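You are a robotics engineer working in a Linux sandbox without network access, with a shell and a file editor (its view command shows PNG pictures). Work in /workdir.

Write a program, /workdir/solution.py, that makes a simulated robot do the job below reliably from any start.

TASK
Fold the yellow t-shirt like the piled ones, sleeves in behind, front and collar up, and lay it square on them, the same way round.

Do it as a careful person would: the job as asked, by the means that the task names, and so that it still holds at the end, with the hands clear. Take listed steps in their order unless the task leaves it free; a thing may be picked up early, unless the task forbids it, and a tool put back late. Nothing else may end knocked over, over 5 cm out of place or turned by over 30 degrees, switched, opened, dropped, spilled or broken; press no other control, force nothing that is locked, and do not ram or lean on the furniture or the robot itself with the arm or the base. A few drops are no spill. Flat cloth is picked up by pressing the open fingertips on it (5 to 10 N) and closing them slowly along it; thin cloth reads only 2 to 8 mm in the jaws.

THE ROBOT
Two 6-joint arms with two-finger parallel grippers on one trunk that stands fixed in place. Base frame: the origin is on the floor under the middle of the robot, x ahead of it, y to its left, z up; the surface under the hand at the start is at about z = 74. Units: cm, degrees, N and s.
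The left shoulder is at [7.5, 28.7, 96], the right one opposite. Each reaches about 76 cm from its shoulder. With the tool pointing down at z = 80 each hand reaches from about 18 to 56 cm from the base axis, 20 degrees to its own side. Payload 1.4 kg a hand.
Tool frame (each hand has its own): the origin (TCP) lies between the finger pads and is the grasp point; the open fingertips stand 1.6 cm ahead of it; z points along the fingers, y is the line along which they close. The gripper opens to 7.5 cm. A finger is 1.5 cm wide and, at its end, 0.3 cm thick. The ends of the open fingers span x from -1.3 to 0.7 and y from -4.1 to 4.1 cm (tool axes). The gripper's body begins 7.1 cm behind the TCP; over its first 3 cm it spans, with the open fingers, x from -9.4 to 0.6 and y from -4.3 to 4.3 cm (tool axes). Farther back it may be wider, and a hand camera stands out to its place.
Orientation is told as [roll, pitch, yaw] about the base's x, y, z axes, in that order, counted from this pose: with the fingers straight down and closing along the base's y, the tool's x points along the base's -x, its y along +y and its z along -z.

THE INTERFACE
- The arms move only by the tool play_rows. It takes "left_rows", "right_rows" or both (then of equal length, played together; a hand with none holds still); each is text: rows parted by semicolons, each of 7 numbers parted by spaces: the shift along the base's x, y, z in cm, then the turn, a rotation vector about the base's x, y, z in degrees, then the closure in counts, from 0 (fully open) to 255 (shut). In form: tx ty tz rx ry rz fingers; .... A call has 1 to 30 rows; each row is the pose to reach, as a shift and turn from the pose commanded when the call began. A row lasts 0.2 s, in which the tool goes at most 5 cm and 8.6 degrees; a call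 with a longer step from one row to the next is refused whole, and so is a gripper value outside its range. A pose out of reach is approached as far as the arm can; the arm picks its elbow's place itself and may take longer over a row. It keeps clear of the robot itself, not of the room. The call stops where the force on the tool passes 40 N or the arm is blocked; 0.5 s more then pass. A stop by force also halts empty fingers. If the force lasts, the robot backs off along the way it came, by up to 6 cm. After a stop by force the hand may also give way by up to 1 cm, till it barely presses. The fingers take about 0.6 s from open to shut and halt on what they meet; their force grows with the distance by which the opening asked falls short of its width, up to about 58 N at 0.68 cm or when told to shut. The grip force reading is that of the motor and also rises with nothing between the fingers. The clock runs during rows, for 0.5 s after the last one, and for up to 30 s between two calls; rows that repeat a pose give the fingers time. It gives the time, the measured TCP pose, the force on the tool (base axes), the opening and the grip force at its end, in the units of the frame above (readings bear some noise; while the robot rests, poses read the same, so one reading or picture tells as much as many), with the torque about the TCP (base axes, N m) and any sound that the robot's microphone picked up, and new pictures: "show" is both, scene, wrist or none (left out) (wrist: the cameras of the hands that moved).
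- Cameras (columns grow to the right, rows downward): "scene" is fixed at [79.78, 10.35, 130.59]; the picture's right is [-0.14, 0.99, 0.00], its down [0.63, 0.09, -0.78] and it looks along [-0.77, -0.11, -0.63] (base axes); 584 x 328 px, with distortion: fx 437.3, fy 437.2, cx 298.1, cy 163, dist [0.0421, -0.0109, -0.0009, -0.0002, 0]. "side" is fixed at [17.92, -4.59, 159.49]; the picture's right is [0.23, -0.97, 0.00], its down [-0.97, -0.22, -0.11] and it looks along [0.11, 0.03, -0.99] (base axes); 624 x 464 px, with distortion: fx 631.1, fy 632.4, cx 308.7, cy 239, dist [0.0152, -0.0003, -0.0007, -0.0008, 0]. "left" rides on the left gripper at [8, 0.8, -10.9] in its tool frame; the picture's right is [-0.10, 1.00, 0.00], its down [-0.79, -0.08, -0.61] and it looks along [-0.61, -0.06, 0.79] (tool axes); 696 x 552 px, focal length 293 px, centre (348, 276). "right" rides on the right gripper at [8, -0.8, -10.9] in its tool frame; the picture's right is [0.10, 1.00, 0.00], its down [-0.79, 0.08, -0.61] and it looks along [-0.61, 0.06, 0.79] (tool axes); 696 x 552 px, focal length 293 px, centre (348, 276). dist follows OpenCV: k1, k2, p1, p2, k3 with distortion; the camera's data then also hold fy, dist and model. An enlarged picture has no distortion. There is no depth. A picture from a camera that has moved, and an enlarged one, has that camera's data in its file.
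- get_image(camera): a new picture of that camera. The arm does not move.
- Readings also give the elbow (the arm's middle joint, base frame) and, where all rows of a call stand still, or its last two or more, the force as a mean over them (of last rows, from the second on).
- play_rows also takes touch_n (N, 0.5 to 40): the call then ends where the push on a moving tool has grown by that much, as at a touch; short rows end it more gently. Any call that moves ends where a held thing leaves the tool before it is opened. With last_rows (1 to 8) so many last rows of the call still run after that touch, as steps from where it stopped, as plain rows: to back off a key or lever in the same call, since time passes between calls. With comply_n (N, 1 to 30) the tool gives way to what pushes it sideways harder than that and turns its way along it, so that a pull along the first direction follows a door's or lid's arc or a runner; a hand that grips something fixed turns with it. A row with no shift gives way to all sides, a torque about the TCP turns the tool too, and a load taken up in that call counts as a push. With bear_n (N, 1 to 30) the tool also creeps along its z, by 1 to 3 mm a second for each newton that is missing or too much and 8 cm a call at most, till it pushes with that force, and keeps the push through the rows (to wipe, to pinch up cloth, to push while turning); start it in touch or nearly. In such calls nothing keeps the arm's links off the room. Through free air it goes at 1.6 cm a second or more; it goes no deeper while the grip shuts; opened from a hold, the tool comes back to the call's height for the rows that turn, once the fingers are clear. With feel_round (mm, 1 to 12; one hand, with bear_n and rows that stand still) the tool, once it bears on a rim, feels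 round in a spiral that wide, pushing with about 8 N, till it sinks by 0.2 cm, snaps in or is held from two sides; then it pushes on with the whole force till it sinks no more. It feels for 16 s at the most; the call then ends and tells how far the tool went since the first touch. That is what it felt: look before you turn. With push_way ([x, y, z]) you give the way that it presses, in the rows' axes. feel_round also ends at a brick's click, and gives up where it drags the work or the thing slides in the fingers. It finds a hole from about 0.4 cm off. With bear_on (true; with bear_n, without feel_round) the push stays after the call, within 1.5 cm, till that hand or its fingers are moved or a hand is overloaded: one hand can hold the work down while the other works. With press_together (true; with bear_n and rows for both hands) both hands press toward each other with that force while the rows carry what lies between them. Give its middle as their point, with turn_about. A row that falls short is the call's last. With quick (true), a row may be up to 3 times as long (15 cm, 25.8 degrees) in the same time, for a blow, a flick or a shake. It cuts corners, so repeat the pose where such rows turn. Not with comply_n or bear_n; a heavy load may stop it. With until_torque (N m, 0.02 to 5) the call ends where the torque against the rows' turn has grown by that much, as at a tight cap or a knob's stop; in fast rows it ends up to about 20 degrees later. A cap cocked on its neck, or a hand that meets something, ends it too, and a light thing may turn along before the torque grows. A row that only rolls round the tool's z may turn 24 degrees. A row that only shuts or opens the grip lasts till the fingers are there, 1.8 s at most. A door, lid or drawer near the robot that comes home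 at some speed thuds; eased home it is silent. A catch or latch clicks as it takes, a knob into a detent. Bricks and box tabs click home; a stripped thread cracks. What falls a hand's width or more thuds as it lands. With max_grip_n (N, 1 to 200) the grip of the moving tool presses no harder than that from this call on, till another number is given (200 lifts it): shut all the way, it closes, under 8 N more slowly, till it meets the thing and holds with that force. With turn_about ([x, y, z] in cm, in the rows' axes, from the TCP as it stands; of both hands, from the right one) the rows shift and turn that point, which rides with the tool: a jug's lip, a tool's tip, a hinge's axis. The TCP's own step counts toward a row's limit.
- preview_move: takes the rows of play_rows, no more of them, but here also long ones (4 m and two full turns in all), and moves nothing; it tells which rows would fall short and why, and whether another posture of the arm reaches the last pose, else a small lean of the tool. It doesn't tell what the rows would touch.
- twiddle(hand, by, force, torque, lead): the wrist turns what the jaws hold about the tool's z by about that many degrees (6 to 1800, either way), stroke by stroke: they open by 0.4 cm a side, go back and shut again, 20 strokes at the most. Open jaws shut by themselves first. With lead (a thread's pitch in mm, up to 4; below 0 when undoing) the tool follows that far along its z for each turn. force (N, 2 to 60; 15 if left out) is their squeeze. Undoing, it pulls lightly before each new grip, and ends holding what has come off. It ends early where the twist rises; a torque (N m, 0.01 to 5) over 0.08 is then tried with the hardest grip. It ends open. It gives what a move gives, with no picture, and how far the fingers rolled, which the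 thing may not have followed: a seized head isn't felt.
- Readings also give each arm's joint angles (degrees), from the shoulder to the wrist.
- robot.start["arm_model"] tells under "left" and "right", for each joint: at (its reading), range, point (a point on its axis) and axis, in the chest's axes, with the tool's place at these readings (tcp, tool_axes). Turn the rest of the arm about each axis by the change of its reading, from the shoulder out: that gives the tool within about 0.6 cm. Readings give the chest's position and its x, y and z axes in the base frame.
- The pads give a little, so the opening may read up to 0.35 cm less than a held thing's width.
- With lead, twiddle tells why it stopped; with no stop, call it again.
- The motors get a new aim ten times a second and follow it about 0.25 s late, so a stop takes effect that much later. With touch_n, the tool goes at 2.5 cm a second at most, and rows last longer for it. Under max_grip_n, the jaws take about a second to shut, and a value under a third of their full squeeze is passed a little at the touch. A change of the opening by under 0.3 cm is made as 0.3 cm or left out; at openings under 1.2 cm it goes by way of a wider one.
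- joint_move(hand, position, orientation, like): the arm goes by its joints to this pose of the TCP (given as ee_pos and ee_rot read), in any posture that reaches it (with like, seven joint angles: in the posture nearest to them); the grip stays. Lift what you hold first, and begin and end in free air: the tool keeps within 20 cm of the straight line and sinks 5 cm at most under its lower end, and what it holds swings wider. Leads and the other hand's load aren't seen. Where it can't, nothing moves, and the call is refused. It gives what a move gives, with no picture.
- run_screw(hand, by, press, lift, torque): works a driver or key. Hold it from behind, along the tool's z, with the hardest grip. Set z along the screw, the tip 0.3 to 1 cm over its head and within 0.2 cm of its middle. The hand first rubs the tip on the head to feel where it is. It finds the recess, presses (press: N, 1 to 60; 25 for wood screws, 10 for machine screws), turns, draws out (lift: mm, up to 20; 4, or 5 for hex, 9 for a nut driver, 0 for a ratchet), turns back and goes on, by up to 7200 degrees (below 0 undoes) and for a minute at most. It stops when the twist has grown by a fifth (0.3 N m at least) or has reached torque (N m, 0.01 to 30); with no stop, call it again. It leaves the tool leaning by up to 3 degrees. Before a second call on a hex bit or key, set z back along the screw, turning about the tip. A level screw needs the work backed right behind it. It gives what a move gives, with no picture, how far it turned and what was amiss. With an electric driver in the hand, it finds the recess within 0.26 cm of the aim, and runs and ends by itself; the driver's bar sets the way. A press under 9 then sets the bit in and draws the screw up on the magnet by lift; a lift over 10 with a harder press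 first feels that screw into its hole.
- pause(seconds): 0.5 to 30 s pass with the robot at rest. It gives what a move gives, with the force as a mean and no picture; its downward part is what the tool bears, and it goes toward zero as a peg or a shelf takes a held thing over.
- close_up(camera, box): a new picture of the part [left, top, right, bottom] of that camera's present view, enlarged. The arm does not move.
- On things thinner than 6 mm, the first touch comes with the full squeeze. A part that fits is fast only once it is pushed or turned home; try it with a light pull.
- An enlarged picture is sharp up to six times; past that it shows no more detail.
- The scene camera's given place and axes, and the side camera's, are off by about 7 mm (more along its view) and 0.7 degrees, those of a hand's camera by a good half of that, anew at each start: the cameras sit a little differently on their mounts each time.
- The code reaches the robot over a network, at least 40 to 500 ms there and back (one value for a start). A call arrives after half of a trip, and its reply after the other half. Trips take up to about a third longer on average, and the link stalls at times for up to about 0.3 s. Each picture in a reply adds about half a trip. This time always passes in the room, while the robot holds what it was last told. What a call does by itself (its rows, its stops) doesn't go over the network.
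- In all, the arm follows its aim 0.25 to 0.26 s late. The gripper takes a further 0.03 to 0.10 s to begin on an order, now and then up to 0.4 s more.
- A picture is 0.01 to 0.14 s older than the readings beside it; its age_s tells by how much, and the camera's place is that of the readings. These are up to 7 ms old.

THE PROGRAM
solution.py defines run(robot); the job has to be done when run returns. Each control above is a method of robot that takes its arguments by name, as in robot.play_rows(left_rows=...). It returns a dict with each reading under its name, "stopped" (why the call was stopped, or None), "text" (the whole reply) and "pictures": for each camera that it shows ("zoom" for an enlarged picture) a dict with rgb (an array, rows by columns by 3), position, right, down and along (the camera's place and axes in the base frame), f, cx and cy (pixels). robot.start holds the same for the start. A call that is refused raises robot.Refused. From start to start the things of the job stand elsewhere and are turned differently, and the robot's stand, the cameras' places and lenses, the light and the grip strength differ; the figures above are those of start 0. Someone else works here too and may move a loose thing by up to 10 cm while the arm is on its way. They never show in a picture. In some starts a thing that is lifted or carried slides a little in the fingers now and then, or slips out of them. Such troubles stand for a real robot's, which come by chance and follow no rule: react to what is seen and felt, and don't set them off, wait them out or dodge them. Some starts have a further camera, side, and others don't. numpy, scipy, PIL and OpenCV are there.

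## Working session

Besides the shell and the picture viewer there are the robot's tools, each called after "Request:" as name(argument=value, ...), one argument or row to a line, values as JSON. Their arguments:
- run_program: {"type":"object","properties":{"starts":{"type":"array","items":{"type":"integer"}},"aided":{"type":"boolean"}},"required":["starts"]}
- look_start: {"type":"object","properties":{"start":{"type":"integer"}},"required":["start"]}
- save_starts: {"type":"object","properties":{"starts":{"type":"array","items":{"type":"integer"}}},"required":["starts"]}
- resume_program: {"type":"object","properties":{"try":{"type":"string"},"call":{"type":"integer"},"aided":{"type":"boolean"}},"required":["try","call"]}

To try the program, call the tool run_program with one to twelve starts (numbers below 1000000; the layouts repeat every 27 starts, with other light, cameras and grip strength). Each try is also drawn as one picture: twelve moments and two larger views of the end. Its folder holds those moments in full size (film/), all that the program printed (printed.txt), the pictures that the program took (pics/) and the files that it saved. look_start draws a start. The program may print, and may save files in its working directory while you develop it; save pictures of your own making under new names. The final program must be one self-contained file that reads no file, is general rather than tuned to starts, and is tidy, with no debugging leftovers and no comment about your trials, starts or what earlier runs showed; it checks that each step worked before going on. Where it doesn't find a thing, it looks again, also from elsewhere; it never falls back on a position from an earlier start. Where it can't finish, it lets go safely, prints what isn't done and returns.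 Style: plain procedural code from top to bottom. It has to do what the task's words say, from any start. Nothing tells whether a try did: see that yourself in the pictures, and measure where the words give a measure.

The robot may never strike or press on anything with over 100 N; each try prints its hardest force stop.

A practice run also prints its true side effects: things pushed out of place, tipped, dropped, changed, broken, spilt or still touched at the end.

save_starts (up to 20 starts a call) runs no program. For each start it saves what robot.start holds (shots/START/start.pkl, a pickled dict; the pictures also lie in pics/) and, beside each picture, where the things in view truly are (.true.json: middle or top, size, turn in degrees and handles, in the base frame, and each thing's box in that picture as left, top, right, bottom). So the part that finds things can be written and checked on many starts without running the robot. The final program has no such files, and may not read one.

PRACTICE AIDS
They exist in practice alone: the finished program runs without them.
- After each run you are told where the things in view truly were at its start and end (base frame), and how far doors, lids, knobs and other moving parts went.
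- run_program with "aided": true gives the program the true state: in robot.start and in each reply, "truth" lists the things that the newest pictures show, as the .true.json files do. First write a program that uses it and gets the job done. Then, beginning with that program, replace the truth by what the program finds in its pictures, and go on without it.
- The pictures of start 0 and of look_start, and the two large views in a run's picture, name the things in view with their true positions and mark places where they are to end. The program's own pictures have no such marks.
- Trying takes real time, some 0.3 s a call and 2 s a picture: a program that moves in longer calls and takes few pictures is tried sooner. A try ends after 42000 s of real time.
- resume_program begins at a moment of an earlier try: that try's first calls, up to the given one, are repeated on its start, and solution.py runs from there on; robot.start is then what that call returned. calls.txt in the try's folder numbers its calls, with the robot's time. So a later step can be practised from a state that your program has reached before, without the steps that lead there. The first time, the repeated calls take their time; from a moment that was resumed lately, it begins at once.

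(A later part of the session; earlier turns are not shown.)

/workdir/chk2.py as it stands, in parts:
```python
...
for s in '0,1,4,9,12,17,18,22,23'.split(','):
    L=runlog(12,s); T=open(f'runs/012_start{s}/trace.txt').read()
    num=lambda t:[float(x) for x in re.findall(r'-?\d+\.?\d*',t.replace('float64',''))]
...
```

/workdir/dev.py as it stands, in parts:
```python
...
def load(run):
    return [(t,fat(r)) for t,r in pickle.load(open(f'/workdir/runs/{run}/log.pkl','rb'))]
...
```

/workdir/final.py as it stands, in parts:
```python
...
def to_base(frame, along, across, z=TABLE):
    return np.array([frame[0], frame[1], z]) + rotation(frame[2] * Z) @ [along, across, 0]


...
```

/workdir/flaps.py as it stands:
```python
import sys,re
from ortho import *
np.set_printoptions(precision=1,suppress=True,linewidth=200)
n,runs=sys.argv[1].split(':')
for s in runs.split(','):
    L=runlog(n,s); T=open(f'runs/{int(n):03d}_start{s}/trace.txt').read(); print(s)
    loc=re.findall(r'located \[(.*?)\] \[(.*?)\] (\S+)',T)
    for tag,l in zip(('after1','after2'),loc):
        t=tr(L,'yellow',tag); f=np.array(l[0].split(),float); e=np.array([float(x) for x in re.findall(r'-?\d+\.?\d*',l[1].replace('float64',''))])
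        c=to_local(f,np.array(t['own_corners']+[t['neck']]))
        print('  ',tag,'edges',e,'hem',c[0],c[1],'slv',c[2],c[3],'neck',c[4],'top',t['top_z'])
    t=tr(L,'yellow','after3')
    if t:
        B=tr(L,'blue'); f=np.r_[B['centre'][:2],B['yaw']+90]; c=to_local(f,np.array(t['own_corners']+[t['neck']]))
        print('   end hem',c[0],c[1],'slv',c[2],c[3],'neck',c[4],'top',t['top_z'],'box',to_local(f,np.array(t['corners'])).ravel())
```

View /workdir/v.png

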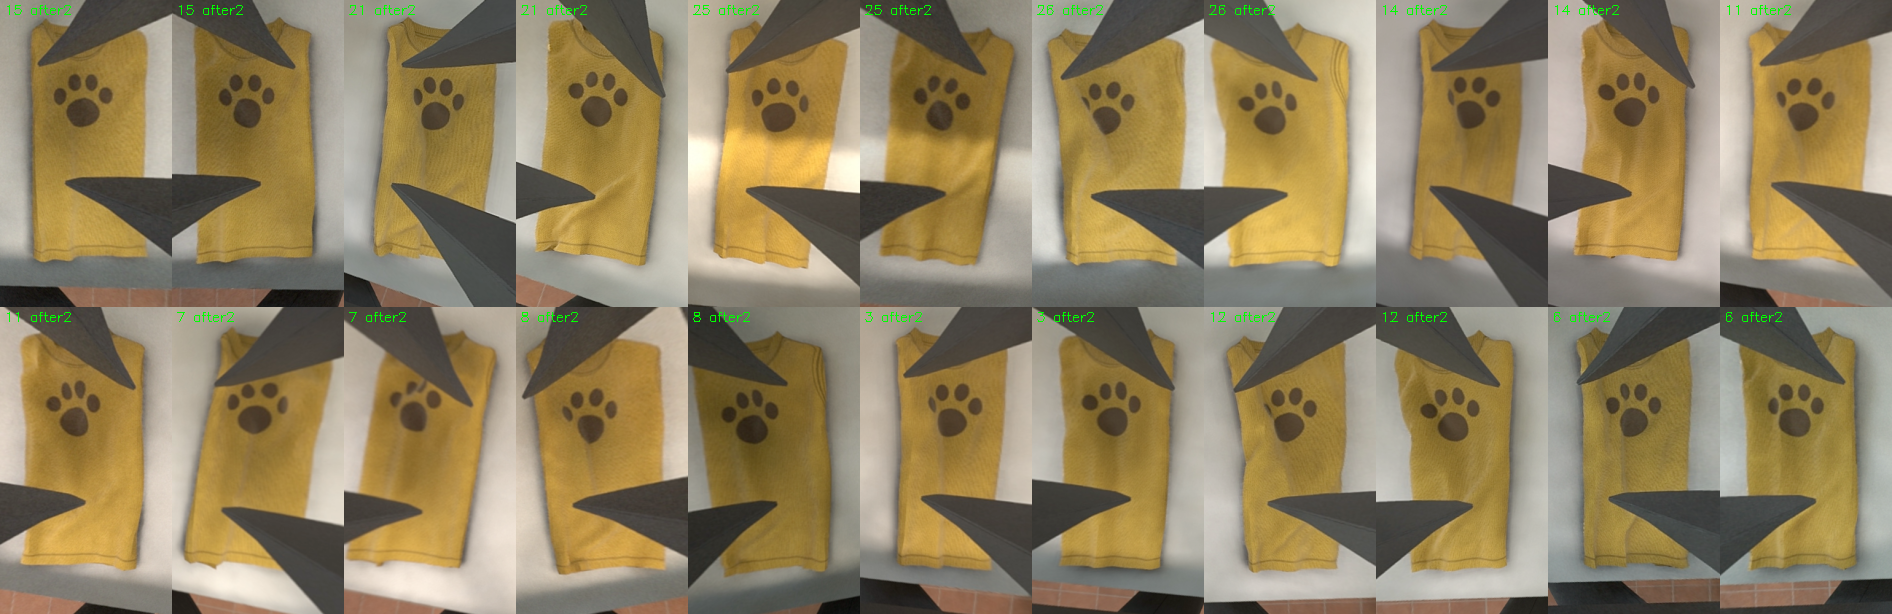

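View /workdir/runs/014_start26/film.png

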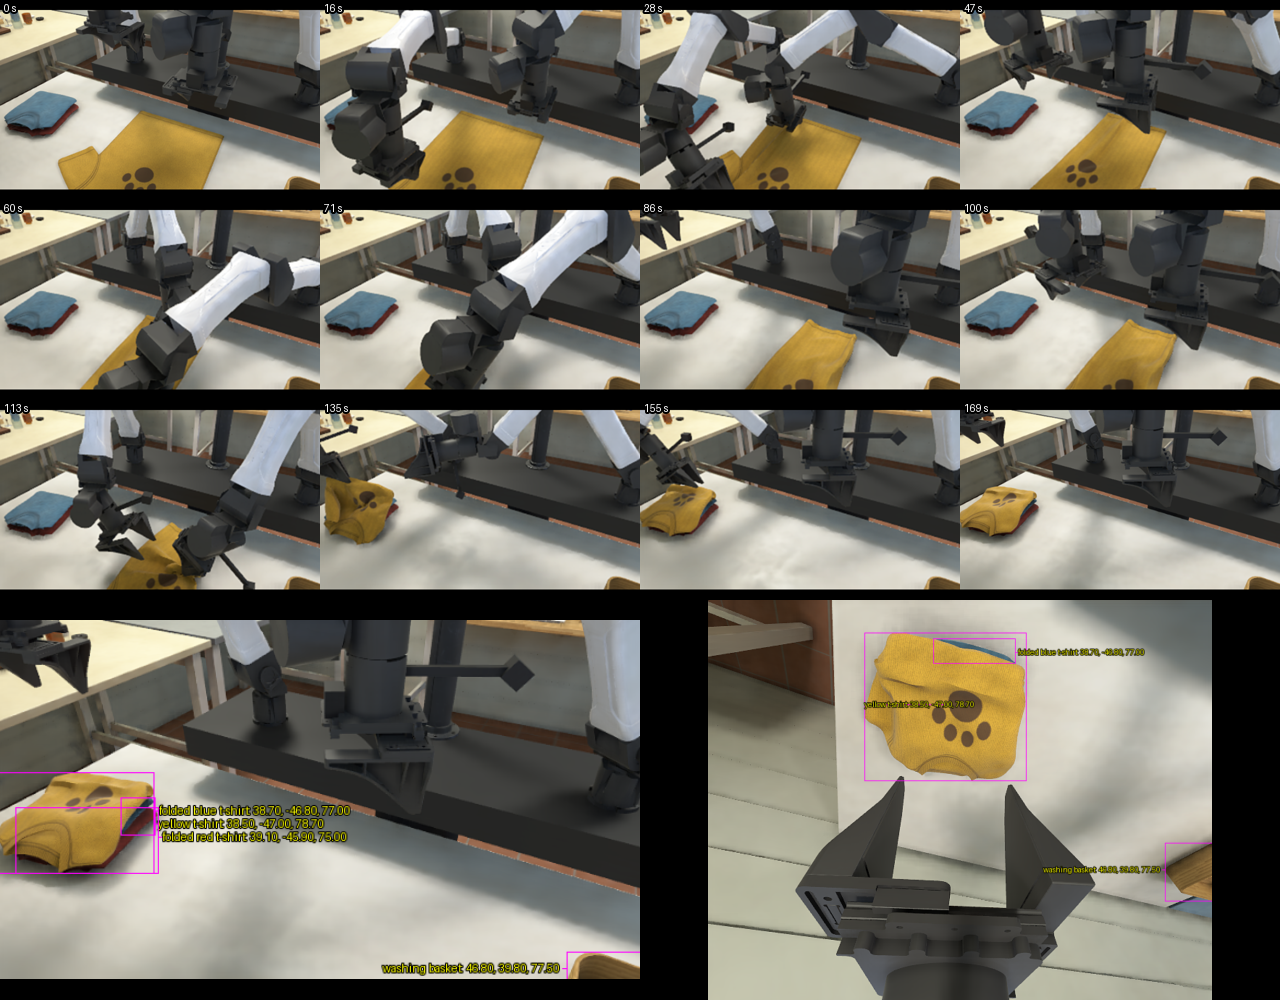

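```bash
cd /workdir && for s in 15 21 25 26 14 11 7 8 3 12 6 10; do echo "== $s"; grep -vE "^#|^    [lr] |^lay|^variant" runs/014_start$s/trace.txt | cut -c1-150 | tr '\n' '|'; echo; grep STOP runs/014_start$s/trace.txt | cut -c1-200; done
```

```text
== 15
frame [20.71 -6.11  0.77]|held right 0.34 52.2|held left 0.32 50.4|located [ 21.   -12.15   1.36] [-6.39, 30.0] 0.69 other 7.7|held left 0.3 51.7|held right 0.34 52.8|located [20.05 -1.65  2.62] [-8.41, 9.49] 1.24 other 2.0|pilefit [ 42.09 -48.6   24.41] 0.31|pilefit [ 42.02 -49.45  23.23] 0.32|held left 0.69 21.5|held right 1.15 3.3|pilefit [ 42.36 -49.73  23.02] 0.26|
== 21
frame [21.43 -6.07 13.69]|MOVED?|located [21.52 -6.18 13.66] [-30.0, 30.0] 0.24|held right 0.35 34.2|held left 0.33 33.8|located [ 23.28 -11.97  12.85] [-6.83, 30.0] 0.62 other 7.4|held left 0.35 35.1|held right 0.38 33.9|located [22.94 -4.13 16.32] [-7.6, 10.73] 1.08 other 1.8|pilefit [ 40.35 -42.25 -26.36] 0.32|pilefit [ 39.87 -42.73 -27.65] 0.29|MOVED?|located [22.74 -3.75 14.8 ] [-7.69, 10.73] 1.19|held left 0.82 34.2|held right 0.65 42.6|pilefit [ 40.07 -42.96 -27.86] 0.34|
== 25
frame [23.06  2.98 -2.42]|held right 0.29 54.2|held left 0.31 34.0|located [23.35 -3.35 -1.1 ] [-6.9, 30.0] 0.56 other 7.5|MOVED?|located [23.57 -3.7  -1.24] [-6.92, 30.0] 0.71|held left 0.36 34.0|held right 0.34 34.1|located [24.8   2.18 -2.64] [-6.97, 9.57] 1.48 other 2.9|pilefit [ 44.1  -40.7   -4.03] 0.5|pilefit [ 44.76 -41.66  -5.57] 0.18|held left 0.62 41.2|held right 0.62 39.7|pilefit [ 44.99 -41.32  -5.04] 0.24|
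== 26
frame [19.81 -3.77  2.28]|held right 0.33 35.2|held left 0.33 36.4|located [20.21 -9.21  2.14] [-6.91, 30.0] 0.76 other 7.3|held left 0.36 35.8|held right 0.33 36.3|located [19.9   0.29  1.37] [-8.75, 10.61] 1.92 other 1.8|pilefit [ 38.38 -46.11  11.49] 0.33|pilefit [ 38.44 -47.12  10.67] 0.24|MOVED?|located [20.15 -0.66  2.22] [-7.95, 11.1] 1.84|held left 0.9 10.0|held right 2.1 1.4|pilefit [ 38.6  -47.26  11.51] 0.32|
== 14
frame [20.81 -1.22 14.27]|held right 0.31 52.1|held left 0.34 40.5|located [22.76 -8.15 12.34] [-7.58, 30.0] 0.47 other 7.0|held left 0.34 52.4|held right 0.31 52.2|located [22.46 -1.43 13.37] [-7.94, 7.78] 1.34 other 5.2|pilefit [ 36.27 -39.42 -26.34] 0.29|pilefit [ 36.32 -40.17 -26.88] 0.28|held left 0.74 16.5|held right 1.25 6.7|pilefit [ 36.26 -40.58 -27.25] 0.21|
== 11
frame [21.08 -4.04  6.45]|held right 0.3 36.8|held left 0.33 37.0|located [ 22.37 -10.68   8.01] [-6.01, 30.0] 0.58 other 8.3|held left 0.33 36.8|held right 0.33 37.6|located [22.37 -2.43  8.64] [-7.78, 10.48] 1.08 other 1.3|pilefit [ 33.23 -44.35  -4.59] 0.35|pilefit [ 32.81 -44.81  -5.35] 0.21|MOVED?|located [22.01 -1.81  8.57] [-8.42, 9.84] 1.33|held left 0.72 41.9|held right 0.57 34.9|pilefit [ 32.96 -45.27  -5.76] 0.23|
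== 7
frame [26.24 -0.37  2.63]|held right 0.31 36.7|held left 0.28 58.4|located [27.33 -6.54  4.52] [-6.67, 30.0] 0.6 other 7.6|MOVED?|located [27.1  -6.65  3.83] [-6.53, 30.0] 0.6|held left 0.3 57.4|held right 0.33 36.0|located [27.46  1.8   0.7 ] [-7.81, 9.27] 1.29 other 1.7|pilefit [ 40.54 -42.1    9.04] 0.48|pilefit [ 40.58 -42.54   9.46] 0.26|held left 0.8 12.3|held right 0.75 15.0|pilefit [ 40.66 -42.37   9.42] 0.26|
== 8
frame [20.87 -0.03 -5.43]|held right 0.31 39.7|held left 0.34 38.4|located [20.13 -6.6  -4.51] [-6.43, 30.0] 0.69 other 8.0|held left 0.34 36.6|held right 0.34 37.7|located [22.3   1.91 -4.88] [-8.16, 10.79] 1.54 other 1.6|pilefit [ 38.12 -43.39  34.48] 0.32|pilefit [ 37.95 -44.08  34.94] 0.2|MOVED?|located [22.36  1.76 -4.43] [-8.04, 10.77] 1.59|held left 1.99 2.8|held right 0.5 26.9|pilefit [ 38.35 -44.33  34.86] 0.21|
== 3
frame [18.44 -1.49  3.94]|held right 0.32 36.1|held left 0.34 37.1|located [19.21 -7.12  3.95] [-6.36, 30.0] 0.44 other 7.6|held left 0.36 36.9|held right 0.31 59.3|located [18.28  0.05  5.24] [-7.08, 9.08] 1.81 other 4.2|pilefit [ 38.63 -42.5   29.13] 0.36|pilefit [ 38.54 -43.09  29.05] 0.22|held left 0.65 42.9|held right 0.66 43.5|pilefit [ 38.91 -43.55  29.3 ] 0.3|
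== 12
frame [24.55  2.39 -1.02]|held right 0.34 37.6|held left 0.31 60.1|located [24.77 -4.21  1.09] [-6.67, 30.0] 0.5 other 7.3|held left 0.36 37.3|held right 0.36 36.9|located [25.97  2.23 -1.46] [-7.38, 8.83] 1.53 other 3.3|pilefit [ 42.83 -40.49  30.46] 0.45|pilefit [ 43.11 -41.05  30.59] 0.25|MOVED?|located [25.91  2.09 -0.33] [-7.49, 8.97] 1.69|held left 0.75 40.7|held right 0.65 41.1|pilefit [ 43.3  -40.99  31.07] 0.26|
== 6
frame [17.33  2.88 -1.55]|held right 0.34 34.1|held left 0.31 32.6|located [17.59 -3.56 -1.06] [-7.55, 30.0] 0.52 other 7.1|held left 0.34 54.0|held right 0.34 33.7|located [18.39  1.8   0.38] [-7.73, 10.02] 0.99 other 3.8|pilefit [ 40.11 -38.47   3.31] 0.32|pilefit [ 39.88 -39.2    1.85] 0.17|held left 0.62 40.2|held right 0.6 49.8|pilefit [ 40.27 -39.74   1.3 ] 0.14|
== 10
```

```bash
cd /workdir && cat steps.py | sed -n 1,200p; cat exp_full.py
```

```text
from core import *


# ---------------------------------------------------------------- postures

def postures(wishes, firmness, slack=0.0, beside=None):
    """Tip places and tool angles near the wished ones that the arms reach, clear of each other and the room.

    wishes: hand -> (tip, [yaw, roll, pitch]); firmness: hand -> cost of a degree off each angle;
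    slack: how far (cm) all tips may readily shift together. Also gives the remaining strain.
    """
    hands = list(wishes)

    def unpack(guess):
        shift = np.r_[slack * guess[:2], 0]
        return {hand: (wishes[hand][0] + shift, wishes[hand][1] + offsets / np.array(firmness[hand]))
                for hand, offsets in zip(hands, guess[2:].reshape(-1, 3))}

    def strains(guess):
        parts, centres = [], dict(beside or {})
        for hand, (tip, angles) in unpack(guess).items():
            axes = tool_axes(*angles)
            centres[hand] = balls(hand, tip, axes)
            parts += [6 - linkage(hand, *tcp_pose(hand, tip, axes))[2], 4 * (1.2 - room_clearance(centres[hand]))]
        if len(centres) == 2:
            parts.append(1.5 * (5.5 - arm_clearance(centres["left"], centres["right"])))
        return np.logaddexp(0, np.concatenate(parts) - 1)

    fit = least_squares(lambda guess: np.r_[guess, strains(guess)], np.zeros(2 + 3 * len(hands)),
                        max_nfev=40, ftol=1e-3)
    return unpack(fit.x), np.sqrt(2 * fit.cost)


def posed(plan, gap):
    return {hand: (tip, tool_axes(*angles), gap) for hand, (tip, angles) in plan.items()}


def shifted(pose, shift, gap=None):
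    return pose[0] + shift, pose[1], pose[2] if gap is None else gap


def least_clearance(routes):
    routes = detailed(routes)
    count = max(map(len, routes.values()))
    left, right = ([balls(hand, *pose[:2]) for pose in routes.get(hand, [aimed_pose(hand)] * count)] for hand in HANDS)
    return min(arm_clearance(*pair).min() for pair in zip(left, right))


def travel(goals):
    """Takes empty hands to their poses, by way of their own sides where they would come close."""
    options = []
    for outward in (0, 10, 20):
        routes = {hand: [shifted(pose, outward * SIDE[hand] * Y * np.clip((22 - SIDE[hand] * pose[0][1]) / 20, 0, 1))
                         for pose in (aimed_pose(hand), goal)] + [goal] for hand, goal in goals.items()}
        options.append((least_clearance(routes) - 0.03 * outward, routes))
        if options[-1][0] > 4:
            break
    return move(max(options, key=lambda option: option[0])[1])


def must(done, what):
    if not done:
        raise Trouble(what)


# ---------------------------------------------------------------- finding things

def begin(robot):
    state.update(robot=robot, reply=robot.start, errors={hand: np.zeros(18) for hand in HANDS},
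                 aim={hand: read_pose(robot.start, hand) for hand in HANDS}, gap={hand: OPEN for hand in HANDS})


def both(x, y, spread, z, yaw=0.0):
    """Mirrored poses of the two open hands beside a line along x."""
    return {hand: (np.array([x, y + SIDE[hand] * spread, z]), tool_axes(SIDE[hand] * yaw), OPEN) for hand in HANDS}


def survey():
    views = [make_view(state["reply"], hand) for hand in HANDS]
    inner, edge = shirt_points(views)
    frame, _ = fit_outline(mirrored(SHIRT_HALF), inner, edge, range(-40, 41, 40))
    x, y, _ = to_base(frame, 20, 0)
    for poses in (both(28, y, 12, 99.5), both(x - 4, y, 14, 88.5, -40), both(min(x, 44), y, 16, 94, -76)):
        travel(poses)
        views += look()
    frame, _ = fit_outline(mirrored(SHIRT_HALF), *shirt_points(views), range(0, 360, 45))
    state["errors"], frame, state["outline"], worst = calibrate(views, frame)
    return frame, worst, views


def fit_pile(views):
    inner, edge = (np.vstack([on_plane(view, pixels(view), PILE_RIM) for view in views])
                   for pixels in (lambda view: pixels_of(view["pile"]), lambda view: view["pile_rim"]))
    return fit_outline(mirrored(FOLDED_HALF), inner, edge, range(0, 360, 45))


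def pile_views(pile):
    """Two views of the pile from the right hand, with the pile clear of the fingers."""
    views = []
    for yaw in (-65, 15):
        angles = np.array([yaw, 0, 0])
        for _ in range(2):
            tip = to_base(pile, 0, 0, PILE_TOP) + tool_axes(*angles) @ [1.5, 0, -22]
            tip, angles = postures({"right": (tip, angles)}, {"right": [0.05, 0.1, 0.1]})[0]["right"]
        travel({"right": (tip, tool_axes(*angles), OPEN)})
        views += look(["right"])
    return views


def folded_outline(right, left):
    """The shirt's outline with what lies beyond two lines along it folded under."""
    outline = state["outline"]
    points = np.vstack([np.linspace(a, b, 20, endpoint=False) for a, b in zip(outline, np.roll(outline, -1, 0))])
    points = points[(points[:, 1] <= left) & (points[:, 1] >= right)]
    return cv2.approxPolyDP(points.astype(np.float32), 0.15, True)[:, 0].astype(float)


def locate(frame, edges):
    """Looks at the shirt from both sides; gives its frame and the places of its two long edges."""
    x, y, _ = to_base(frame, 20, 0)
    travel(both(min(x, 44), y, 16, 94, -76))
    inner, edge = shirt_points(look(), CLOTH + 0.3)
    for _ in range(2):
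        frame, miss = fit_outline(folded_outline(*edges), inner, edge, [frame[2]])
        along, across = to_local(frame, edge).T
        edges = [np.median(across[(along > 4) & (along < 33) & (across * line > 0)]) if abs(line) < 15 else line
                 for line in edges]
    return frame, edges, np.percentile(abs(miss), 90)


# ---------------------------------------------------------------- handling cloth

FOLD_LINES = (7.8, 8.9)
SIDE_GRIPS = (2.8, 34.0)
SIDE_GAP = 4.0
HALF_LINE = 18.9
HALF_GRIPS = {"left": 4.5, "right": -4.0}
HALF_GAP = 7.2
TUCK = 15
STRETCH = 0.5
TRAIL = 2.0
SECOND = (6, 14.3)
LEVEL = 1e3


def note(*a):
    pass


def press(hand, gaps, force):
    """Takes the fingers through some openings while they bear on the cloth."""
    tip, axes, _ = aimed_pose(hand)
    reply = send({hand: [(tip, axes, gap) for gap in gaps]}, bear_n=force, push_way=[0, 0, -1])
    if cut_short(reply):
        return False
    position, read = state["aim"][hand]
    state["aim"][hand] = np.r_[position[:2], read_pose(reply, hand)[0][2] - 0.5], read
    return True


def thickness(hand):
    return state["reply"][hand + "_finger_gap"]


def pinch(hand, pose, wanted):
    """Presses the open fingertips on the cloth and shuts them along it, again if they hold too little."""
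    tip, axes, gap = pose
    for attempt in range(3):
        force = 7.5 + 1.2 * attempt
        must(move({hand: [(tip + 0.4 * Z, axes, gap)]}, 2.5), "a hand didn't get down to the cloth")
        for _ in range(3):
            height = reached_tip(hand)[2]
            press(hand, [gap] * 4, force)
            if state["reply"][hand + "_force"][2] > 7 or height - reached_tip(hand)[2] < 0.15:
                break
        press(hand, np.linspace(gap, 1.6, 4)[1:], force)
        if not press(hand, [0], force):
            press(hand, [0], force)
        note("held", hand, thickness(hand))
        if thickness(hand) >= (wanted if attempt < 1 else 0.6 * wanted):
            return
        move({hand: [shifted(aimed_pose(hand), 0.1 * Z, gap)]}, 0.1)
        move({hand: [(tip + 2 * Z, axes, gap)]})
    raise Trouble("the cloth wouldn't be pinched")


def other(hand):
    return HANDS[1 - HANDS.index(hand)]


def plan_grips(tips, angles, first, lean):
    """Postures for two pinches: the first hand's alone, then both, with the first one leant aside."""
    wishes = {hand: (tips[hand], angles[hand] + [0, lean * (hand == first), 0]) for hand in HANDS}
    pair, strain = postures(wishes, {first: [0.15, 0.03, 0.04], other(first): [0.15, LEVEL, 0.04]})
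    alone, more = postures({first: (tips[first], pair[first][1] * [1, 0, 1])}, {first: [0.15, LEVEL, 0.1]})
    return {"first": first, "pinch": {**pair, **alone}, "aside": pair[first][1], "strain": np.hypot(strain, more)}


def hover(grips, gap):
    first, second = grips["first"], other(grips["first"])
import sys; sys.path.insert(0,'/workdir')
import steps
from steps import *
from dev import *
K='F1 F2 vl vr gap tuck stretch trail'.split()
V=[(7.8,9,4.5,4.5,7.2,20,0,2),(7.8,9,4.5,4.5,7.2,0,0,2),(7.8,9,4.5,3,7.2,20,0,2),(7.8,9,4.5,3,7.2,0,1,2),
   (7.8,9,3.3,3.3,7.2,10,0,2),(7.8,9,3.3,3.3,7.2,0,1,0),(7.8,9,4.5,4.5,7.2,35,0,0),(7.8,9,4.5,4.5,6,20,1,0),
   (8.3,9.4,4.5,4.5,7.2,20,0,2),(8.3,9.4,4.5,3.5,7.2,10,1,4),(7.3,9.4,5,3.5,7.2,20,1,2),(7.3,9.4,5,2.5,6,10,0,4)]
def note(t,*a):
    say(t,*[' '.join(f'{h[0]} {p[0]} {p[1]}' for h,p in x.items()) if isinstance(x,dict) else x for x in a])
steps.note=note
def main(robot):
    k=claim('g'); P=dict(zip(K,V[k%12])); say('variant',k,V[k%12]); print(k,end=' ')
    steps.HALF_GRIPS.update(left=P['vl'],right=-P['vr']); steps.TUCK=P['tuck']; steps.STRETCH=P['stretch']; gap=P['gap']; trail=P['trail']
    begin(robot); tag('survey')
    frame,worst,views=survey(); say('frame',frame,'worst',worst)
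    pile,_=fit_pile(views[1::2])
    edges=[-30,30]
    for n,side,line,height,drag in ((1,-1,P['F1'],23.7-P['F1'],np.clip(to_base(frame,20,0)[1]+4,6,13)),(2,1,P['F2'],14.3,6)):
        grips,route,frame=plan_side_fold(frame,side,line,height,drag)
        tag(f'hover{n}'); hover(grips,SIDE_GAP); look([grips['first']])
        tag(f'pinch{n}'); grasp(grips,SIDE_GAP,.2)
        tag(f'apex{n}'); follow(route[:2],3)
        tag(f'laid{n}'); follow(route[2:],2)
        tag(f'open{n}'); release(); edges[side>0]=side*line
        tag(f'after{n}'); frame,edges,m=locate(frame,edges); say('located',frame,edges,m)
    tag('pile'); pile,miss=fit_pile(pile_views(pile))
    B=truth('blue'); say('pile',pile,np.percentile(abs(miss),[50,90]),B['centre'],B['yaw']+90)
    grips=plan_half_fold(frame,sum(edges)/2)
    hang=40.1-HALF_LINE-gap/2; end=-10.5+gap/2; top=PILE_TOP+hang+1.5
    here=np.r_[to_base(frame,HALF_LINE,sum(edges)/2)[:2],frame[2]]; over=np.r_[to_base(pile,end+hang+trail,0)[:2],pile[2]]
    lift=[carried(grips,frame,here,0,CLOTH+5,0,.3),carried(grips,frame,here,0,top)]
    cross_=[carried(grips,frame,here+a*(over-here),0,top) for a in (.33,.67,1)]
    lay=[carried(grips,frame,pile,end+(hang+trail)*a,PILE_TOP+z,r) for a,z,r in ((.65,.8*hang,4),(.35,.47*hang,10),(.13,4.5,20),(0,2.2,20))]
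    tag('hover3'); hover(grips,gap); look(['left'])
    tag('pinch3'); grasp(grips,gap,.42)
    tag('apex3'); follow(lift,2.5); snap('apex3')
    tag('over3'); follow(cross_,2.5); look(['right'])
    tag('laid3'); follow(lay,2)
    tag('open3'); release()
    tag('away'); move({'left':[(np.array([34,5,95.]),tool_axes(-60),OPEN)]})
    tag('after3'); pile_views(pile)
    tag('low'); travel({'right':(to_base(pile,0,8,88),tool_axes(-90+pile[2],0,-40),OPEN)}); look(['right'])
def run(robot): guarded(main,robot)
```

```bash
cd /workdir && sed -n 200,300p steps.py; ls runs | grep 012; python3 flaps.py 012:$(ls runs | grep 012_ | sed 's/012_start//' | while read s; do [ -f runs/012_start$s/log.pkl ] && echo $s; done | paste -sd,)
```

```text
    first, second = grips["first"], other(grips["first"])
    poses = posed(grips["pinch"], gap)
    must(travel({first: shifted(poses[first], 7 * Z), second: shifted(poses[second], [2, 20 * SIDE[second], 13])}),
         "the hands didn't get over the shirt")


def grasp(grips, gap, wanted):
    first, second = grips["first"], other(grips["first"])
    poses = posed(grips["pinch"], gap)
    pinch(first, poses[first], wanted)
    must(move({first: [(poses[first][0] + 0.8 * Z, tool_axes(*grips["aside"]), 0)] * 2,
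               second: [shifted(poses[second], [1, 10 * SIDE[second], 8]), shifted(poses[second], [0, SIDE[second], 4])]}),
         "the second hand didn't get over the shirt")
    pinch(second, poses[second], wanted)


def follow(route, speed):
    must(move({hand: [poses[hand] for poses in route] for hand in HANDS}, speed), "the hands were stopped")
    must(min(map(thickness, HANDS)) > 0.05, "the shirt slipped from the fingers")


def release():
    poses = {hand: aimed_pose(hand) for hand in HANDS}
    move({hand: [shifted(pose, 0.3 * Z, 2.5), shifted(pose, 1.5 * (Z - pose[1][:, 2]), 3.5)]
          for hand, pose in poses.items()}, 0.8)
    move({hand: [shifted(pose, [1, 4 * SIDE[hand], 11], 4)] for hand, pose in poses.items()})


def plan_side_fold(frame, side, line, height, drag):
    """Grips on a fold line, and the way that lifts the side clear and lays it down under the body."""
    own = "left" if side > 0 else "right"
    angles = {hand: np.array([frame[2], 0, 0]) for hand in HANDS}
    grips = min((plan_grips({hand: to_base(frame, along, side * line, CLOTH) for hand, along in zip(order, SIDE_GRIPS)},
                            angles, own, -15 * side) for order in (HANDS, HANDS[::-1])), key=lambda plan: plan["strain"])
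    outward, inner, end = side * turn(Z, frame[2]) @ Y, -0.9 * height, drag - SIDE_GAP / 2
    route = []
    for out, up, roll in ((-1.5, 4, 12), (inner, height, 8), ((inner + end - 5) / 2, height / 2 + 2.1, 15),
                          (end - 5, 4.2, 25), (end, 0.7, 25)):
        wishes = {hand: (tip + out * outward + up * Z, held - [0, side * roll, 0])
                  for hand, (tip, held) in grips["pinch"].items()}
        plan, strain = postures(wishes, {hand: [0.15, 0.04, 0.1] for hand in HANDS})
        note("way", plan, strain)
        route.append(posed(plan, 0))
    note("grips", grips["pinch"], grips["strain"])
    return grips, route, frame + np.r_[drag * outward[:2], 0]


def plan_half_fold(frame, middle):
    tips = {hand: to_base(frame, HALF_LINE, middle + HALF_GRIPS[hand], CLOTH + 0.6) for hand in HANDS}
    grips = plan_grips(tips, {"left": np.array([frame[2] - 90, 0, -35]), "right": np.array([frame[2] - 90, 0, 20])},
                       "left", 0)
    note("grips", grips["pinch"], grips["strain"])
    return grips


def carried(grips, start, frame, along, z, roll=0, share=1.0):
    """Poses of the two hands that hold the hanging shirt's fold across a frame."""
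    wishes = {hand: (to_base(frame, along, HALF_GRIPS[hand] + SIDE[hand] * share * STRETCH / 2, z),
                     held + [frame[2] - start[2], roll, -SIDE[hand] * share * TUCK])
              for hand, (_, held) in grips["pinch"].items()}
    plan, strain = postures(wishes, {hand: [0.08, 0.06, 0.06] for hand in HANDS}, slack=0.8)
    note("way", plan, strain, plan["left"][0] - wishes["left"][0])
    return posed(plan, 0)
012_start0
012_start1
012_start12
012_start17
012_start18
012_start19
012_start20
012_start22
012_start23
012_start24
012_start4
012_start9
0
   after1 edges [-6.7 30. ] hem [ 0.1 15.2] [1.  0.8] slv [31.7  6.9] [30.8 23.5] neck [38.4  0.7] top 75.9
   after2 edges [-7.   9.2] hem [1.4 3.7] [ 1.5 -0.5] slv [32.4  5.6] [31.8 -2.4] neck [38.7  1.3] top 76.6
   end hem [6.1 2.1] [ 6.  -4.7] slv [6.3 0.6] [ 5.8 -4.2] neck [10.5 -1.3] top 81.4 box [ -8.3   6.5  -8.9  -8.    9.3 -10.5   9.7   8.2]
1
   after1 edges [-6.9 30. ] hem [ 0.1 15.2] [0.7 1.7] slv [30.3  6.8] [30.8 23.3] neck [37.9  0.5] top 75.9
   after2 edges [-7.2  9.7] hem [0.7 3.9] [ 0.6 -0.5] slv [30.   5.5] [31.5 -3.3] neck [38.2  1.3] top 76.5
   end hem [7.8 3. ] [ 7.3 -5.2] slv [ 4.4 -1.4] [ 8.  -2.2] neck [10.4 -2.4] top 82.2 box [ -7.1   7.4  -8.1  -6.9   8.8 -10.8   9.5   8.7]
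12
   after1 edges [-6.6 30. ] hem [ 0.  14.8] [1.2 1.1] slv [31.9  6.1] [30.6 23.4] neck [38.3  0.4] top 76.0
   after2 edges [-7.4 10.4] hem [0.4 2.3] [ 0.6 -0.3] slv [30.7  5.8] [31.5 -2.2] neck [37.5  2.2] top 77.4
   end hem [ 8.1 -0. ] [ 7.5 -6.1] slv [ 5.9 -2.2] [ 5.6 -4.6] neck [ 9.  -3.1] top 81.8 box [ -6.6   7.4  -9.3  -6.6   6.4 -11.6  10.3   6.3]
17
   after1 edges [-6.8 30. ] hem [-0. 15.] [1.2 1.4] slv [32.   6.8] [30.6 23.7] neck [38.4  0.7] top 76.0
   after2 edges [-6.5  9.7] hem [0.4 4. ] [ 0.8 -0.4] slv [31.7  6.5] [31.3 -1.7] neck [37.9  2.6] top 76.3
   end hem [7.7 2.7] [ 6.3 -3.3] slv [ 4.4 -1.4] [ 5.1 -2.2] neck [ 8.5 -1.5] top 82.0 box [ -8.5  -8.3   7.6 -10.5   7.7   8.   -8.4   7.3]
18
   after1 edges [-6.5 30. ] hem [-0.6 14. ] [1.4 2.3] slv [32.9  6.2] [30. 23.] neck [37.7  0.2] top 76.6
   after2 edges [-6.5 10.1] hem [0.2 2.2] [1.2 0.4] slv [32.2  5.5] [31.3 -2. ] neck [37.7  2.9] top 76.6
   end hem [8.2 7.5] [ 7.6 -2.2] slv [6.  0.4] [7.3 1.4] neck [9.7 1. ] top 81.5 box [ -9.    6.2  -7.7  -7.9   8.9 -10.2   8.2   9.3]
20
   after1 edges [-6.7 30. ] hem [-0.1 15. ] [-0.1 -2. ] slv [28.8  8.3] [30.5 23. ] neck [37.5  0.3] top 76.0
   after2 edges [-7.3  8.1] hem [0.4 1.4] [-0.5 -3.4] slv [29.4  3.7] [30.5  6.2] neck [37.5  0.8] top 77.0
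   end hem [8.8 1.4] [ 4.1 -3.4] slv [ 4.1 -2.9] [ 5.7 -1.5] neck [10.1  1.5] top 82.3 box [-7.5 -7.9  9.9 -5.7  9.1  9.7 -7.8  7.4]
22
   after1 edges [-6.5 30. ] hem [ 0.4 14.8] [ 1.1 -0.1] slv [32.9  6.6] [31.2 23.6] neck [38.2  0.5] top 76.7
   after2 edges [-6.9 10.1] hem [0.7 4.7] [ 0.8 -1.5] slv [31.2  6.2] [32.3 -0.1] neck [37.9  3.6] top 77.5
   end hem [9.4 4.2] [ 4.5 -6.3] slv [ 5.6 -0.5] [ 5.8 -1.6] neck [9.8 0.6] top 82.1 box [-7.5  7.5 -8.  -7.7  9.6 -7.9  8.3 10. ]
23
   after1 edges [-6.9 30. ] hem [-0. 16.] [-0.3 -0.3] slv [29.4  8.8] [30.6 23.4] neck [37.5  0.7] top 76.3
   after2 edges [-7.1  9.4] hem [0.4 4.3] [-0.3 -0.4] slv [30.1  6.3] [31.7 -1.9] neck [37.6  1.7] top 76.3
   end hem [7.1 2.1] [ 8.3 -6. ] slv [ 5.6 -0.7] [ 6.8 -1.7] neck [ 9.7 -0.9] top 81.3 box [-8.9  6.9 -8.9 -8.3  8.6 -9.8  8.3  9.3]
24
4
   after1 edges [-7.7 30. ] hem [ 0.1 15.6] [ 0.4 -1.7] slv [30.8  5.8] [30.9 23.4] neck [37.7  0.9] top 76.0
   after2 edges [-8.  10.3] hem [0.1 4.3] [ 0.2 -3.5] slv [30.1  3.6] [31.1 -0.6] neck [37.3  2.9] top 77.3
   end hem [9.1 3.9] [ 7.6 -9. ] slv [ 6.3 -4.5] [ 5.9 -1.1] neck [9.8 0.5] top 81.4 box [ -8.6   7.2  -8.2 -10.6   7.5 -11.5   7.8  10. ]
9
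   after1 edges [-6.7 30. ] hem [ 0.1 14.6] [1.3 1.3] slv [32.4  7.2] [30.5 23.7] neck [38.3  1.1] top 75.9
   after2 edges [-6.8  9.7] hem [1.  3.7] [ 1.9 -0.5] slv [32.9  4. ] [31.4 -2.3] neck [38.5  3. ] top 76.4
   end hem [3.4 1.4] [ 5.  -3.7] slv [ 4.5 -1. ] [ 5.3 -3.6] neck [10.   0.4] top 82.2 box [ -9.3   5.8  -7.7  -8.5   9.7 -10.    9.1   7.9]
```

```bash
cd /workdir && grep -A2 -E "\[(pinch1|way1_.|open1)\]" runs/014_start11/trace.txt | grep -v '^--' | cut -c1-170; echo; cat runs/014_start10/trace.txt | cut -c1-170 | head -50
```

```text
#14 [pinch1] play_rows n=5 t=19.2 real=89
    r tip=[55.6  -7.96 74.89] rot=[-1.4, -13.7, 13.5] F=[-6.9, -2.8, 2.8] gap=4.02 g=0.2
#15 [pinch1] play_rows n=4 t=20.7 real=153
    r tip=[55.58 -7.92 74.71] rot=[-1.4, -13.7, 13.5] F=[-3.57, -1.53, 8.46] gap=4.02 g=0.0
#16 [pinch1] play_rows n=1 t=23.4 real=286
    r tip=[55.83 -7.85 74.73] rot=[-1.3, -14.3, 13.4] F=[0.0, 1.3, 10.7] gap=0.3 g=36.8
held right 0.3 36.8
#17 [pinch1] play_rows n=6 t=25.3 real=359
    l tip=[25.79  1.13 83.48] rot=[-1.0, 8.8, 1.5] F=[-2.9, 3.0, 1.2] gap=4.11 g=0.0
    r tip=[55.81 -7.99 74.94] rot=[33.3, -13.4, 4.0] F=[-5.3, -2.2, 4.3] gap=0.3 g=36.6
#18 [pinch1] play_rows n=5 t=27.0 real=414
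    l tip=[ 25.04 -10.6   78.32] rot=[-1.6, 8.2, 1.6] F=[-3.8, 4.9, 0.5] gap=4.11 g=0.1
    r tip=[55.83 -8.08 75.05] rot=[43.0, -13.2, 2.4] F=[-4.4, -0.8, 3.8] gap=0.3 g=35.9
#19 [pinch1] play_rows n=4 t=29.1 real=510
    l tip=[ 24.81 -11.17  74.85] rot=[-0.5, 8.8, 2.0] F=[-2.4, 4.5, 1.5] gap=4.11 g=1.0
#20 [pinch1] play_rows n=4 t=30.6 real=591
    l tip=[ 24.73 -11.32  74.62] rot=[-1.0, 9.4, 2.2] F=[0.11, 2.83, 8.67] gap=3.78 g=0.1
#21 [pinch1] play_rows n=1 t=33.3 real=740
    l tip=[ 24.58 -11.59  74.66] rot=[-1.8, 10.1, 2.2] F=[0.1, 1.9, 8.6] gap=0.33 g=37.0
held left 0.33 37.0
#22 [way1_1] play_rows n=6 t=35.2 real=832
    l tip=[24.23 -6.33 81.67] rot=[-6.6, 6.6, 2.5] F=[1.2, -3.4, -0.3] gap=0.33 g=37.0
    r tip=[55.11 -2.4  81.54] rot=[24.4, -17.0, 6.1] F=[4.2, 1.5, -1.0] gap=0.3 g=36.6
#23 [way1_1] play_rows n=5 t=36.9 real=919
    l tip=[23.38  2.19 89.71] rot=[2.1, 6.6, 2.7] F=[2.6, -2.7, 0.3] gap=0.33 g=36.7
    r tip=[54.36  6.16 90.12] rot=[32.1, -20.0, 1.2] F=[-7.9, -3.4, -0.2] gap=0.3 g=36.2
#24 [way1_2] play_rows n=7 t=39.0 real=1004
    l tip=[24.2  -5.7  82.22] rot=[-3.2, 7.1, 1.6] F=[-1.8, 4.1, -1.1] gap=0.33 g=36.6
    r tip=[54.72 -3.14 81.38] rot=[26.6, -13.7, 4.3] F=[8.3, 2.2, -1.2] gap=0.3 g=36.0
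#25 [way1_2] play_rows n=7 t=41.1 real=1082
    l tip=[ 25.43 -15.24  75.1 ] rot=[-6.9, 6.8, 1.5] F=[-2.7, 5.3, 1.8] gap=0.33 g=36.4
    r tip=[ 56.14 -11.82  75.14] rot=[34.9, -14.8, 2.3] F=[-5.2, 0.7, 4.4] gap=0.3 g=35.9
#26 [open1] play_rows n=6 t=43.0 real=1135
    l tip=[ 25.37 -15.27  77.29] rot=[-7.2, 7.2, 1.9] F=[0.5, 0.1, -2.1] gap=3.51 g=0.1
    r tip=[ 55.89 -12.65  77.19] rot=[35.0, -15.4, 2.7] F=[1.0, 0.2, -2.4] gap=3.48 g=0.1
#27 [open1] play_rows n=4 t=45.0 real=1139
    l tip=[ 26.26 -11.65  85.39] rot=[-7.1, 7.1, 2.4] F=[1.7, -3.6, -1.3] gap=3.81 g=0.1
    r tip=[ 57.55 -16.13  85.54] rot=[34.0, -15.6, 2.7] F=[-5.3, -0.6, -0.8] gap=4.08 g=0.0

variant 2
#3 [survey] play_rows n=5 t=2.5 real=9
    l tip=[28.3  11.65 99.43] rot=[-0.8, -0.8, -0.7] F=[-2.4, 2.0, -1.2] gap=7.5 g=0.0
    r tip=[ 28.16 -11.89  99.24] rot=[-0.1, -0.4, 1.1] F=[0.0, -1.0, -1.9] gap=7.5 g=0.1
#6 [survey] play_rows n=8 t=5.3 real=18
    l tip=[52.51 12.02 88.5 ] rot=[3.1, -10.9, -39.3] F=[-8.9, 3.9, -4.0] gap=7.5 g=0.1
    r tip=[ 48.14 -13.99  88.49] rot=[-0.5, -0.8, 39.0] F=[-5.6, -2.6, -1.0] gap=7.5 g=0.0
#9 [survey] play_rows n=7 t=8.1 real=29
    l tip=[45.87 14.99 93.85] rot=[3.4, -3.0, -75.5] F=[4.2, -3.0, -0.9] gap=7.5 g=0.0
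    r tip=[ 43.99 -16.27  93.78] rot=[0.2, 0.5, 75.1] F=[4.5, 1.8, 1.6] gap=7.5 g=0.1
#12 [survey] play_rows n=12 t=15.2 real=53
    l tip=[30.9  11.53 99.27] rot=[-1.3, -1.7, -1.1] F=[3.3, -2.4, 0.5] gap=7.5 g=0.0
    r tip=[ 30.12 -12.08  99.38] rot=[-0.1, -0.1, 1.2] F=[3.9, 1.7, 1.8] gap=7.5 g=0.1
#15 [survey] play_rows n=3 t=17.2 real=61
    l tip=[28.45 10.62 99.32] rot=[-0.9, -0.9, -0.7] F=[2.6, -0.8, 0.8] gap=7.5 g=0.0
    r tip=[ 27.87 -13.2   99.46] rot=[-0.3, 0.3, 0.5] F=[2.8, 2.6, 0.7] gap=7.5 g=0.0
#18 [survey] play_rows n=8 t=20.1 real=71
    l tip=[53.   10.88 88.78] rot=[3.5, -12.6, -39.4] F=[-9.0, 4.3, -4.7] gap=7.5 g=0.1
    r tip=[ 49.04 -14.73  88.65] rot=[-0.7, -1.3, 39.0] F=[-6.7, -1.8, -1.0] gap=7.5 g=0.1
#21 [survey] play_rows n=7 t=23.0 real=81
    l tip=[46.22 13.68 93.64] rot=[3.9, -3.6, -75.3] F=[5.0, -1.4, -1.4] gap=7.5 g=0.2
    r tip=[ 44.01 -17.09  93.88] rot=[0.2, 0.4, 75.3] F=[5.1, 3.1, 0.9] gap=7.5 g=0.1
#24 [survey] play_rows n=13 t=30.8 real=109
    l tip=[47.06 10.91 99.49] rot=[-6.7, -15.9, 0.2] F=[4.4, -2.6, -0.4] gap=7.5 g=0.0
    r tip=[ 44.15 -12.08  99.35] rot=[3.9, -9.4, 0.3] F=[4.0, 1.9, 1.6] gap=7.5 g=0.1
#27 [survey] play_rows n=6 t=33.5 real=120
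    l tip=[28.65  9.91 99.43] rot=[-1.3, -1.3, -0.7] F=[2.8, -1.6, 1.0] gap=7.5 g=0.1
    r tip=[ 28.3  -13.68  99.35] rot=[0.2, -0.1, 0.6] F=[2.8, 2.0, 2.1] gap=7.5 g=0.0
#30 [survey] play_rows n=9 t=36.8 real=131
    l tip=[55.15 10.71 88.94] rot=[4.5, -16.3, -33.2] F=[-7.4, 3.7, -3.6] gap=7.5 g=0.1
    r tip=[ 51.75 -15.37  88.68] rot=[-2.1, -5.3, 39.6] F=[0.8, 0.3, 0.3] gap=7.5 g=0.1
#33 [survey] play_rows n=8 t=39.6 real=142
    l tip=[46.87 12.96 93.49] rot=[5.4, -4.4, -75.1] F=[3.8, -1.6, -1.2] gap=7.5 g=0.1
    r tip=[ 44.24 -17.7   93.8 ] rot=[-0.1, 0.0, 75.1] F=[4.8, 2.5, 1.4] gap=7.5 g=0.0
#36 [survey] play_rows n=13 t=47.5 real=168
    l tip=[ 36.73 -10.78 100.5 ] rot=[-18.7, -14.5, 2.5] F=[-3.0, 3.7, -3.8] gap=7.5 g=0.1
    r tip=[ 34.22 -32.15  99.38] rot=[-0.3, -0.2, 0.8] F=[3.2, -0.8, 0.7] gap=7.5 g=0.1
#39 [survey] play_rows n=6 t=50.2 real=178
    l tip=[28.91  5.27 99.53] rot=[-3.1, -2.6, 0.6] F=[2.7, -2.1, -0.1] gap=7.5 g=0.0
    r tip=[ 27.99 -17.51  99.42] rot=[-0.1, 0.3, 1.1] F=[3.7, 1.4, 2.5] gap=7.5 g=0.0
#42 [survey] play_rows n=8 t=53.2 real=188
    l tip=[52.86  6.97 88.87] rot=[3.0, -15.7, -31.6] F=[-7.1, 4.0, -2.8] gap=7.5 g=0.0
    r tip=[ 50.58 -19.24  88.55] rot=[-0.7, -1.3, 38.9] F=[-6.2, -0.7, -1.9] gap=7.5 g=0.1
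#45 [survey] play_rows n=8 t=56.2 real=199
    l tip=[47.28  8.57 94.01] rot=[7.5, -7.1, -75.7] F=[2.4, -1.4, -1.0] gap=7.5 g=0.0
    r tip=[ 43.95 -21.55  93.73] rot=[0.5, 0.5, 75.3] F=[6.4, 1.2, 1.2] gap=7.5 g=0.1
#48 [survey] play_rows n=13 t=63.0 real=222
    l tip=[34.92 32.2  99.31] rot=[0.5, -1.6, -0.8] F=[4.3, -0.3, 1.5] gap=7.5 g=0.2
    r tip=[33.89  7.57 99.59] rot=[11.3, -8.7, -1.0] F=[-3.1, -4.3, -2.7] gap=7.5 g=0.1
#51 [survey] play_rows n=7 t=65.9 real=233
```

```bash
cd /workdir && python3 - <<'E'
import pickle,numpy as np,final as F
L=pickle.load(open('layouts.pkl','rb'))
rows=[]
for n,(f,p) in enumerate(L):
    d=lambda a,b:np.linalg.norm((F.to_base(p,a,b)-F.SHOULDER['left'])[:2])
    rows.append((d(10,4.5),n,p,d(-7.2,4.5),d(10,7.5),d(-7.2,7.5),d(0,9),d(-9,9)))
for r in sorted(rows,key=lambda r:r[0]): print(r[1],r[2],'start %.1f end %.1f | corner grips start %.1f end %.1f | left mid %.1f corner %.1f'%(r[0],*r[3:]))
E
```

```text
16 [ 27.8 -30.3  21. ] start 60.2 end 60.2 | corner grips start 57.3 end 57.2 | left mid 55.1 corner 56.1
19 [ 32.9 -33.1  38. ] start 62.3 end 66.6 | corner grips start 59.3 end 63.8 | left mid 59.9 corner 63.2
13 [ 25.2 -32.8   6. ] start 64.1 end 60.2 | corner grips start 61.3 end 57.2 | left mid 56.9 corner 55.6
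2 [ 30.3 -39.5  26. ] start 68.6 end 70.4 | corner grips start 65.6 end 67.5 | left mid 64.7 corner 66.5
20 [ 33.5 -26.7 -31. ] start 69.5 end 54.5 | corner grips start 68.3 end 52.9 | left mid 58.6 corner 50.6
18 [ 32.9 -37.8  18. ] start 69.8 end 68.3 | corner grips start 66.9 end 65.3 | left mid 64.0 corner 63.9
5 [ 38.4 -31.8   4. ] start 70.5 end 62.9 | corner grips start 68.0 end 60.1 | left mid 61.6 corner 58.1
22 [ 36.9 -35.7  15. ] start 70.7 end 67.2 | corner grips start 67.9 end 64.2 | left mid 63.8 corner 62.6
1 [ 33.4 -41.2  25. ] start 71.8 end 72.7 | corner grips start 68.8 end 69.7 | left mid 67.3 corner 68.6
0 [ 37.  -39.2  24. ] start 72.0 end 71.7 | corner grips start 69.1 end 68.7 | left mid 66.8 corner 67.4
23 [ 40.2 -34.3  10. ] start 72.5 end 66.5 | corner grips start 69.8 end 63.6 | left mid 64.3 corner 61.8
4 [ 42.8 -34.1  11. ] start 73.7 end 67.5 | corner grips start 71.0 end 64.6 | left mid 65.5 corner 62.7
24 [ 35.1 -40.5  15. ] start 73.9 end 71.2 | corner grips start 71.0 end 68.2 | left mid 67.4 corner 66.6
9 [ 40.6 -34.9   5. ] start 74.1 end 66.8 | corner grips start 71.6 end 63.9 | left mid 65.4 corner 61.9
8 [ 38.2 -43.9  34. ] start 74.9 end 77.9 | corner grips start 71.9 end 75.0 | left mid 71.8 corner 74.1
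17 [ 34.4 -38.4  -2. ] start 74.9 end 67.1 | corner grips start 72.4 end 64.3 | left mid 66.0 corner 62.3
3 [ 38. -43.  28.] start 75.1 end 76.1 | corner grips start 72.1 end 73.2 | left mid 70.7 corner 72.1
12 [ 43.2 -41.2  30. ] start 76.0 end 76.5 | corner grips start 73.1 end 73.5 | left mid 71.3 corner 72.3
10 [ 36.1 -40.7   0. ] start 77.4 end 70.0 | corner grips start 74.8 end 67.2 | left mid 68.7 corner 65.2
6 [ 39.5 -39.1   1. ] start 77.7 end 69.8 | corner grips start 75.2 end 67.0 | left mid 68.7 corner 65.0
7 [ 40.  -42.8   9. ] start 79.5 end 74.3 | corner grips start 76.8 end 71.3 | left mid 71.7 corner 69.5
11 [ 32.7 -44.8  -6. ] start 80.4 end 72.4 | corner grips start 78.0 end 69.6 | left mid 71.4 corner 67.5
14 [ 36.4 -40.  -27. ] start 81.8 end 67.9 | corner grips start 80.2 end 66.0 | left mid 70.9 corner 63.7
26 [ 38.7 -46.8  10. ] start 82.1 end 77.7 | corner grips start 79.3 end 74.7 | left mid 74.7 corner 73.0
15 [ 42.1 -49.3  22. ] start 83.7 end 82.6 | corner grips start 80.7 end 79.6 | left mid 78.1 corner 78.2
25 [ 44.1 -41.9  -5. ] start 83.7 end 73.8 | corner grips start 81.5 end 71.2 | left mid 74.0 corner 69.0
21 [ 40.1 -42.6 -28. ] start 86.1 end 71.8 | corner grips start 84.6 end 70.0 | left mid 75.2 corner 67.6
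```

```bash
cd /workdir && python3 ortho.py 012:0,1,17,18,19,20,22,23,4,9,12 after3 6
```

```text
Traceback (most recent call last):
  File "/workdir/ortho.py", line 22, in <module>
    L=runlog(n,s)
  File "/workdir/ortho.py", line 5, in runlog
    d=f'{int(n):03d}_start{s}'; state.update(pickle.load(open(f'runs/{d}/state.pkl','rb'))); return load(d)
                                                         ~~~~^^^^^^^^^^^^^^^^^^^^^^^^^^^^
FileNotFoundError: [Errno 2] No such file or directory: 'runs/012_start19/state.pkl'
```

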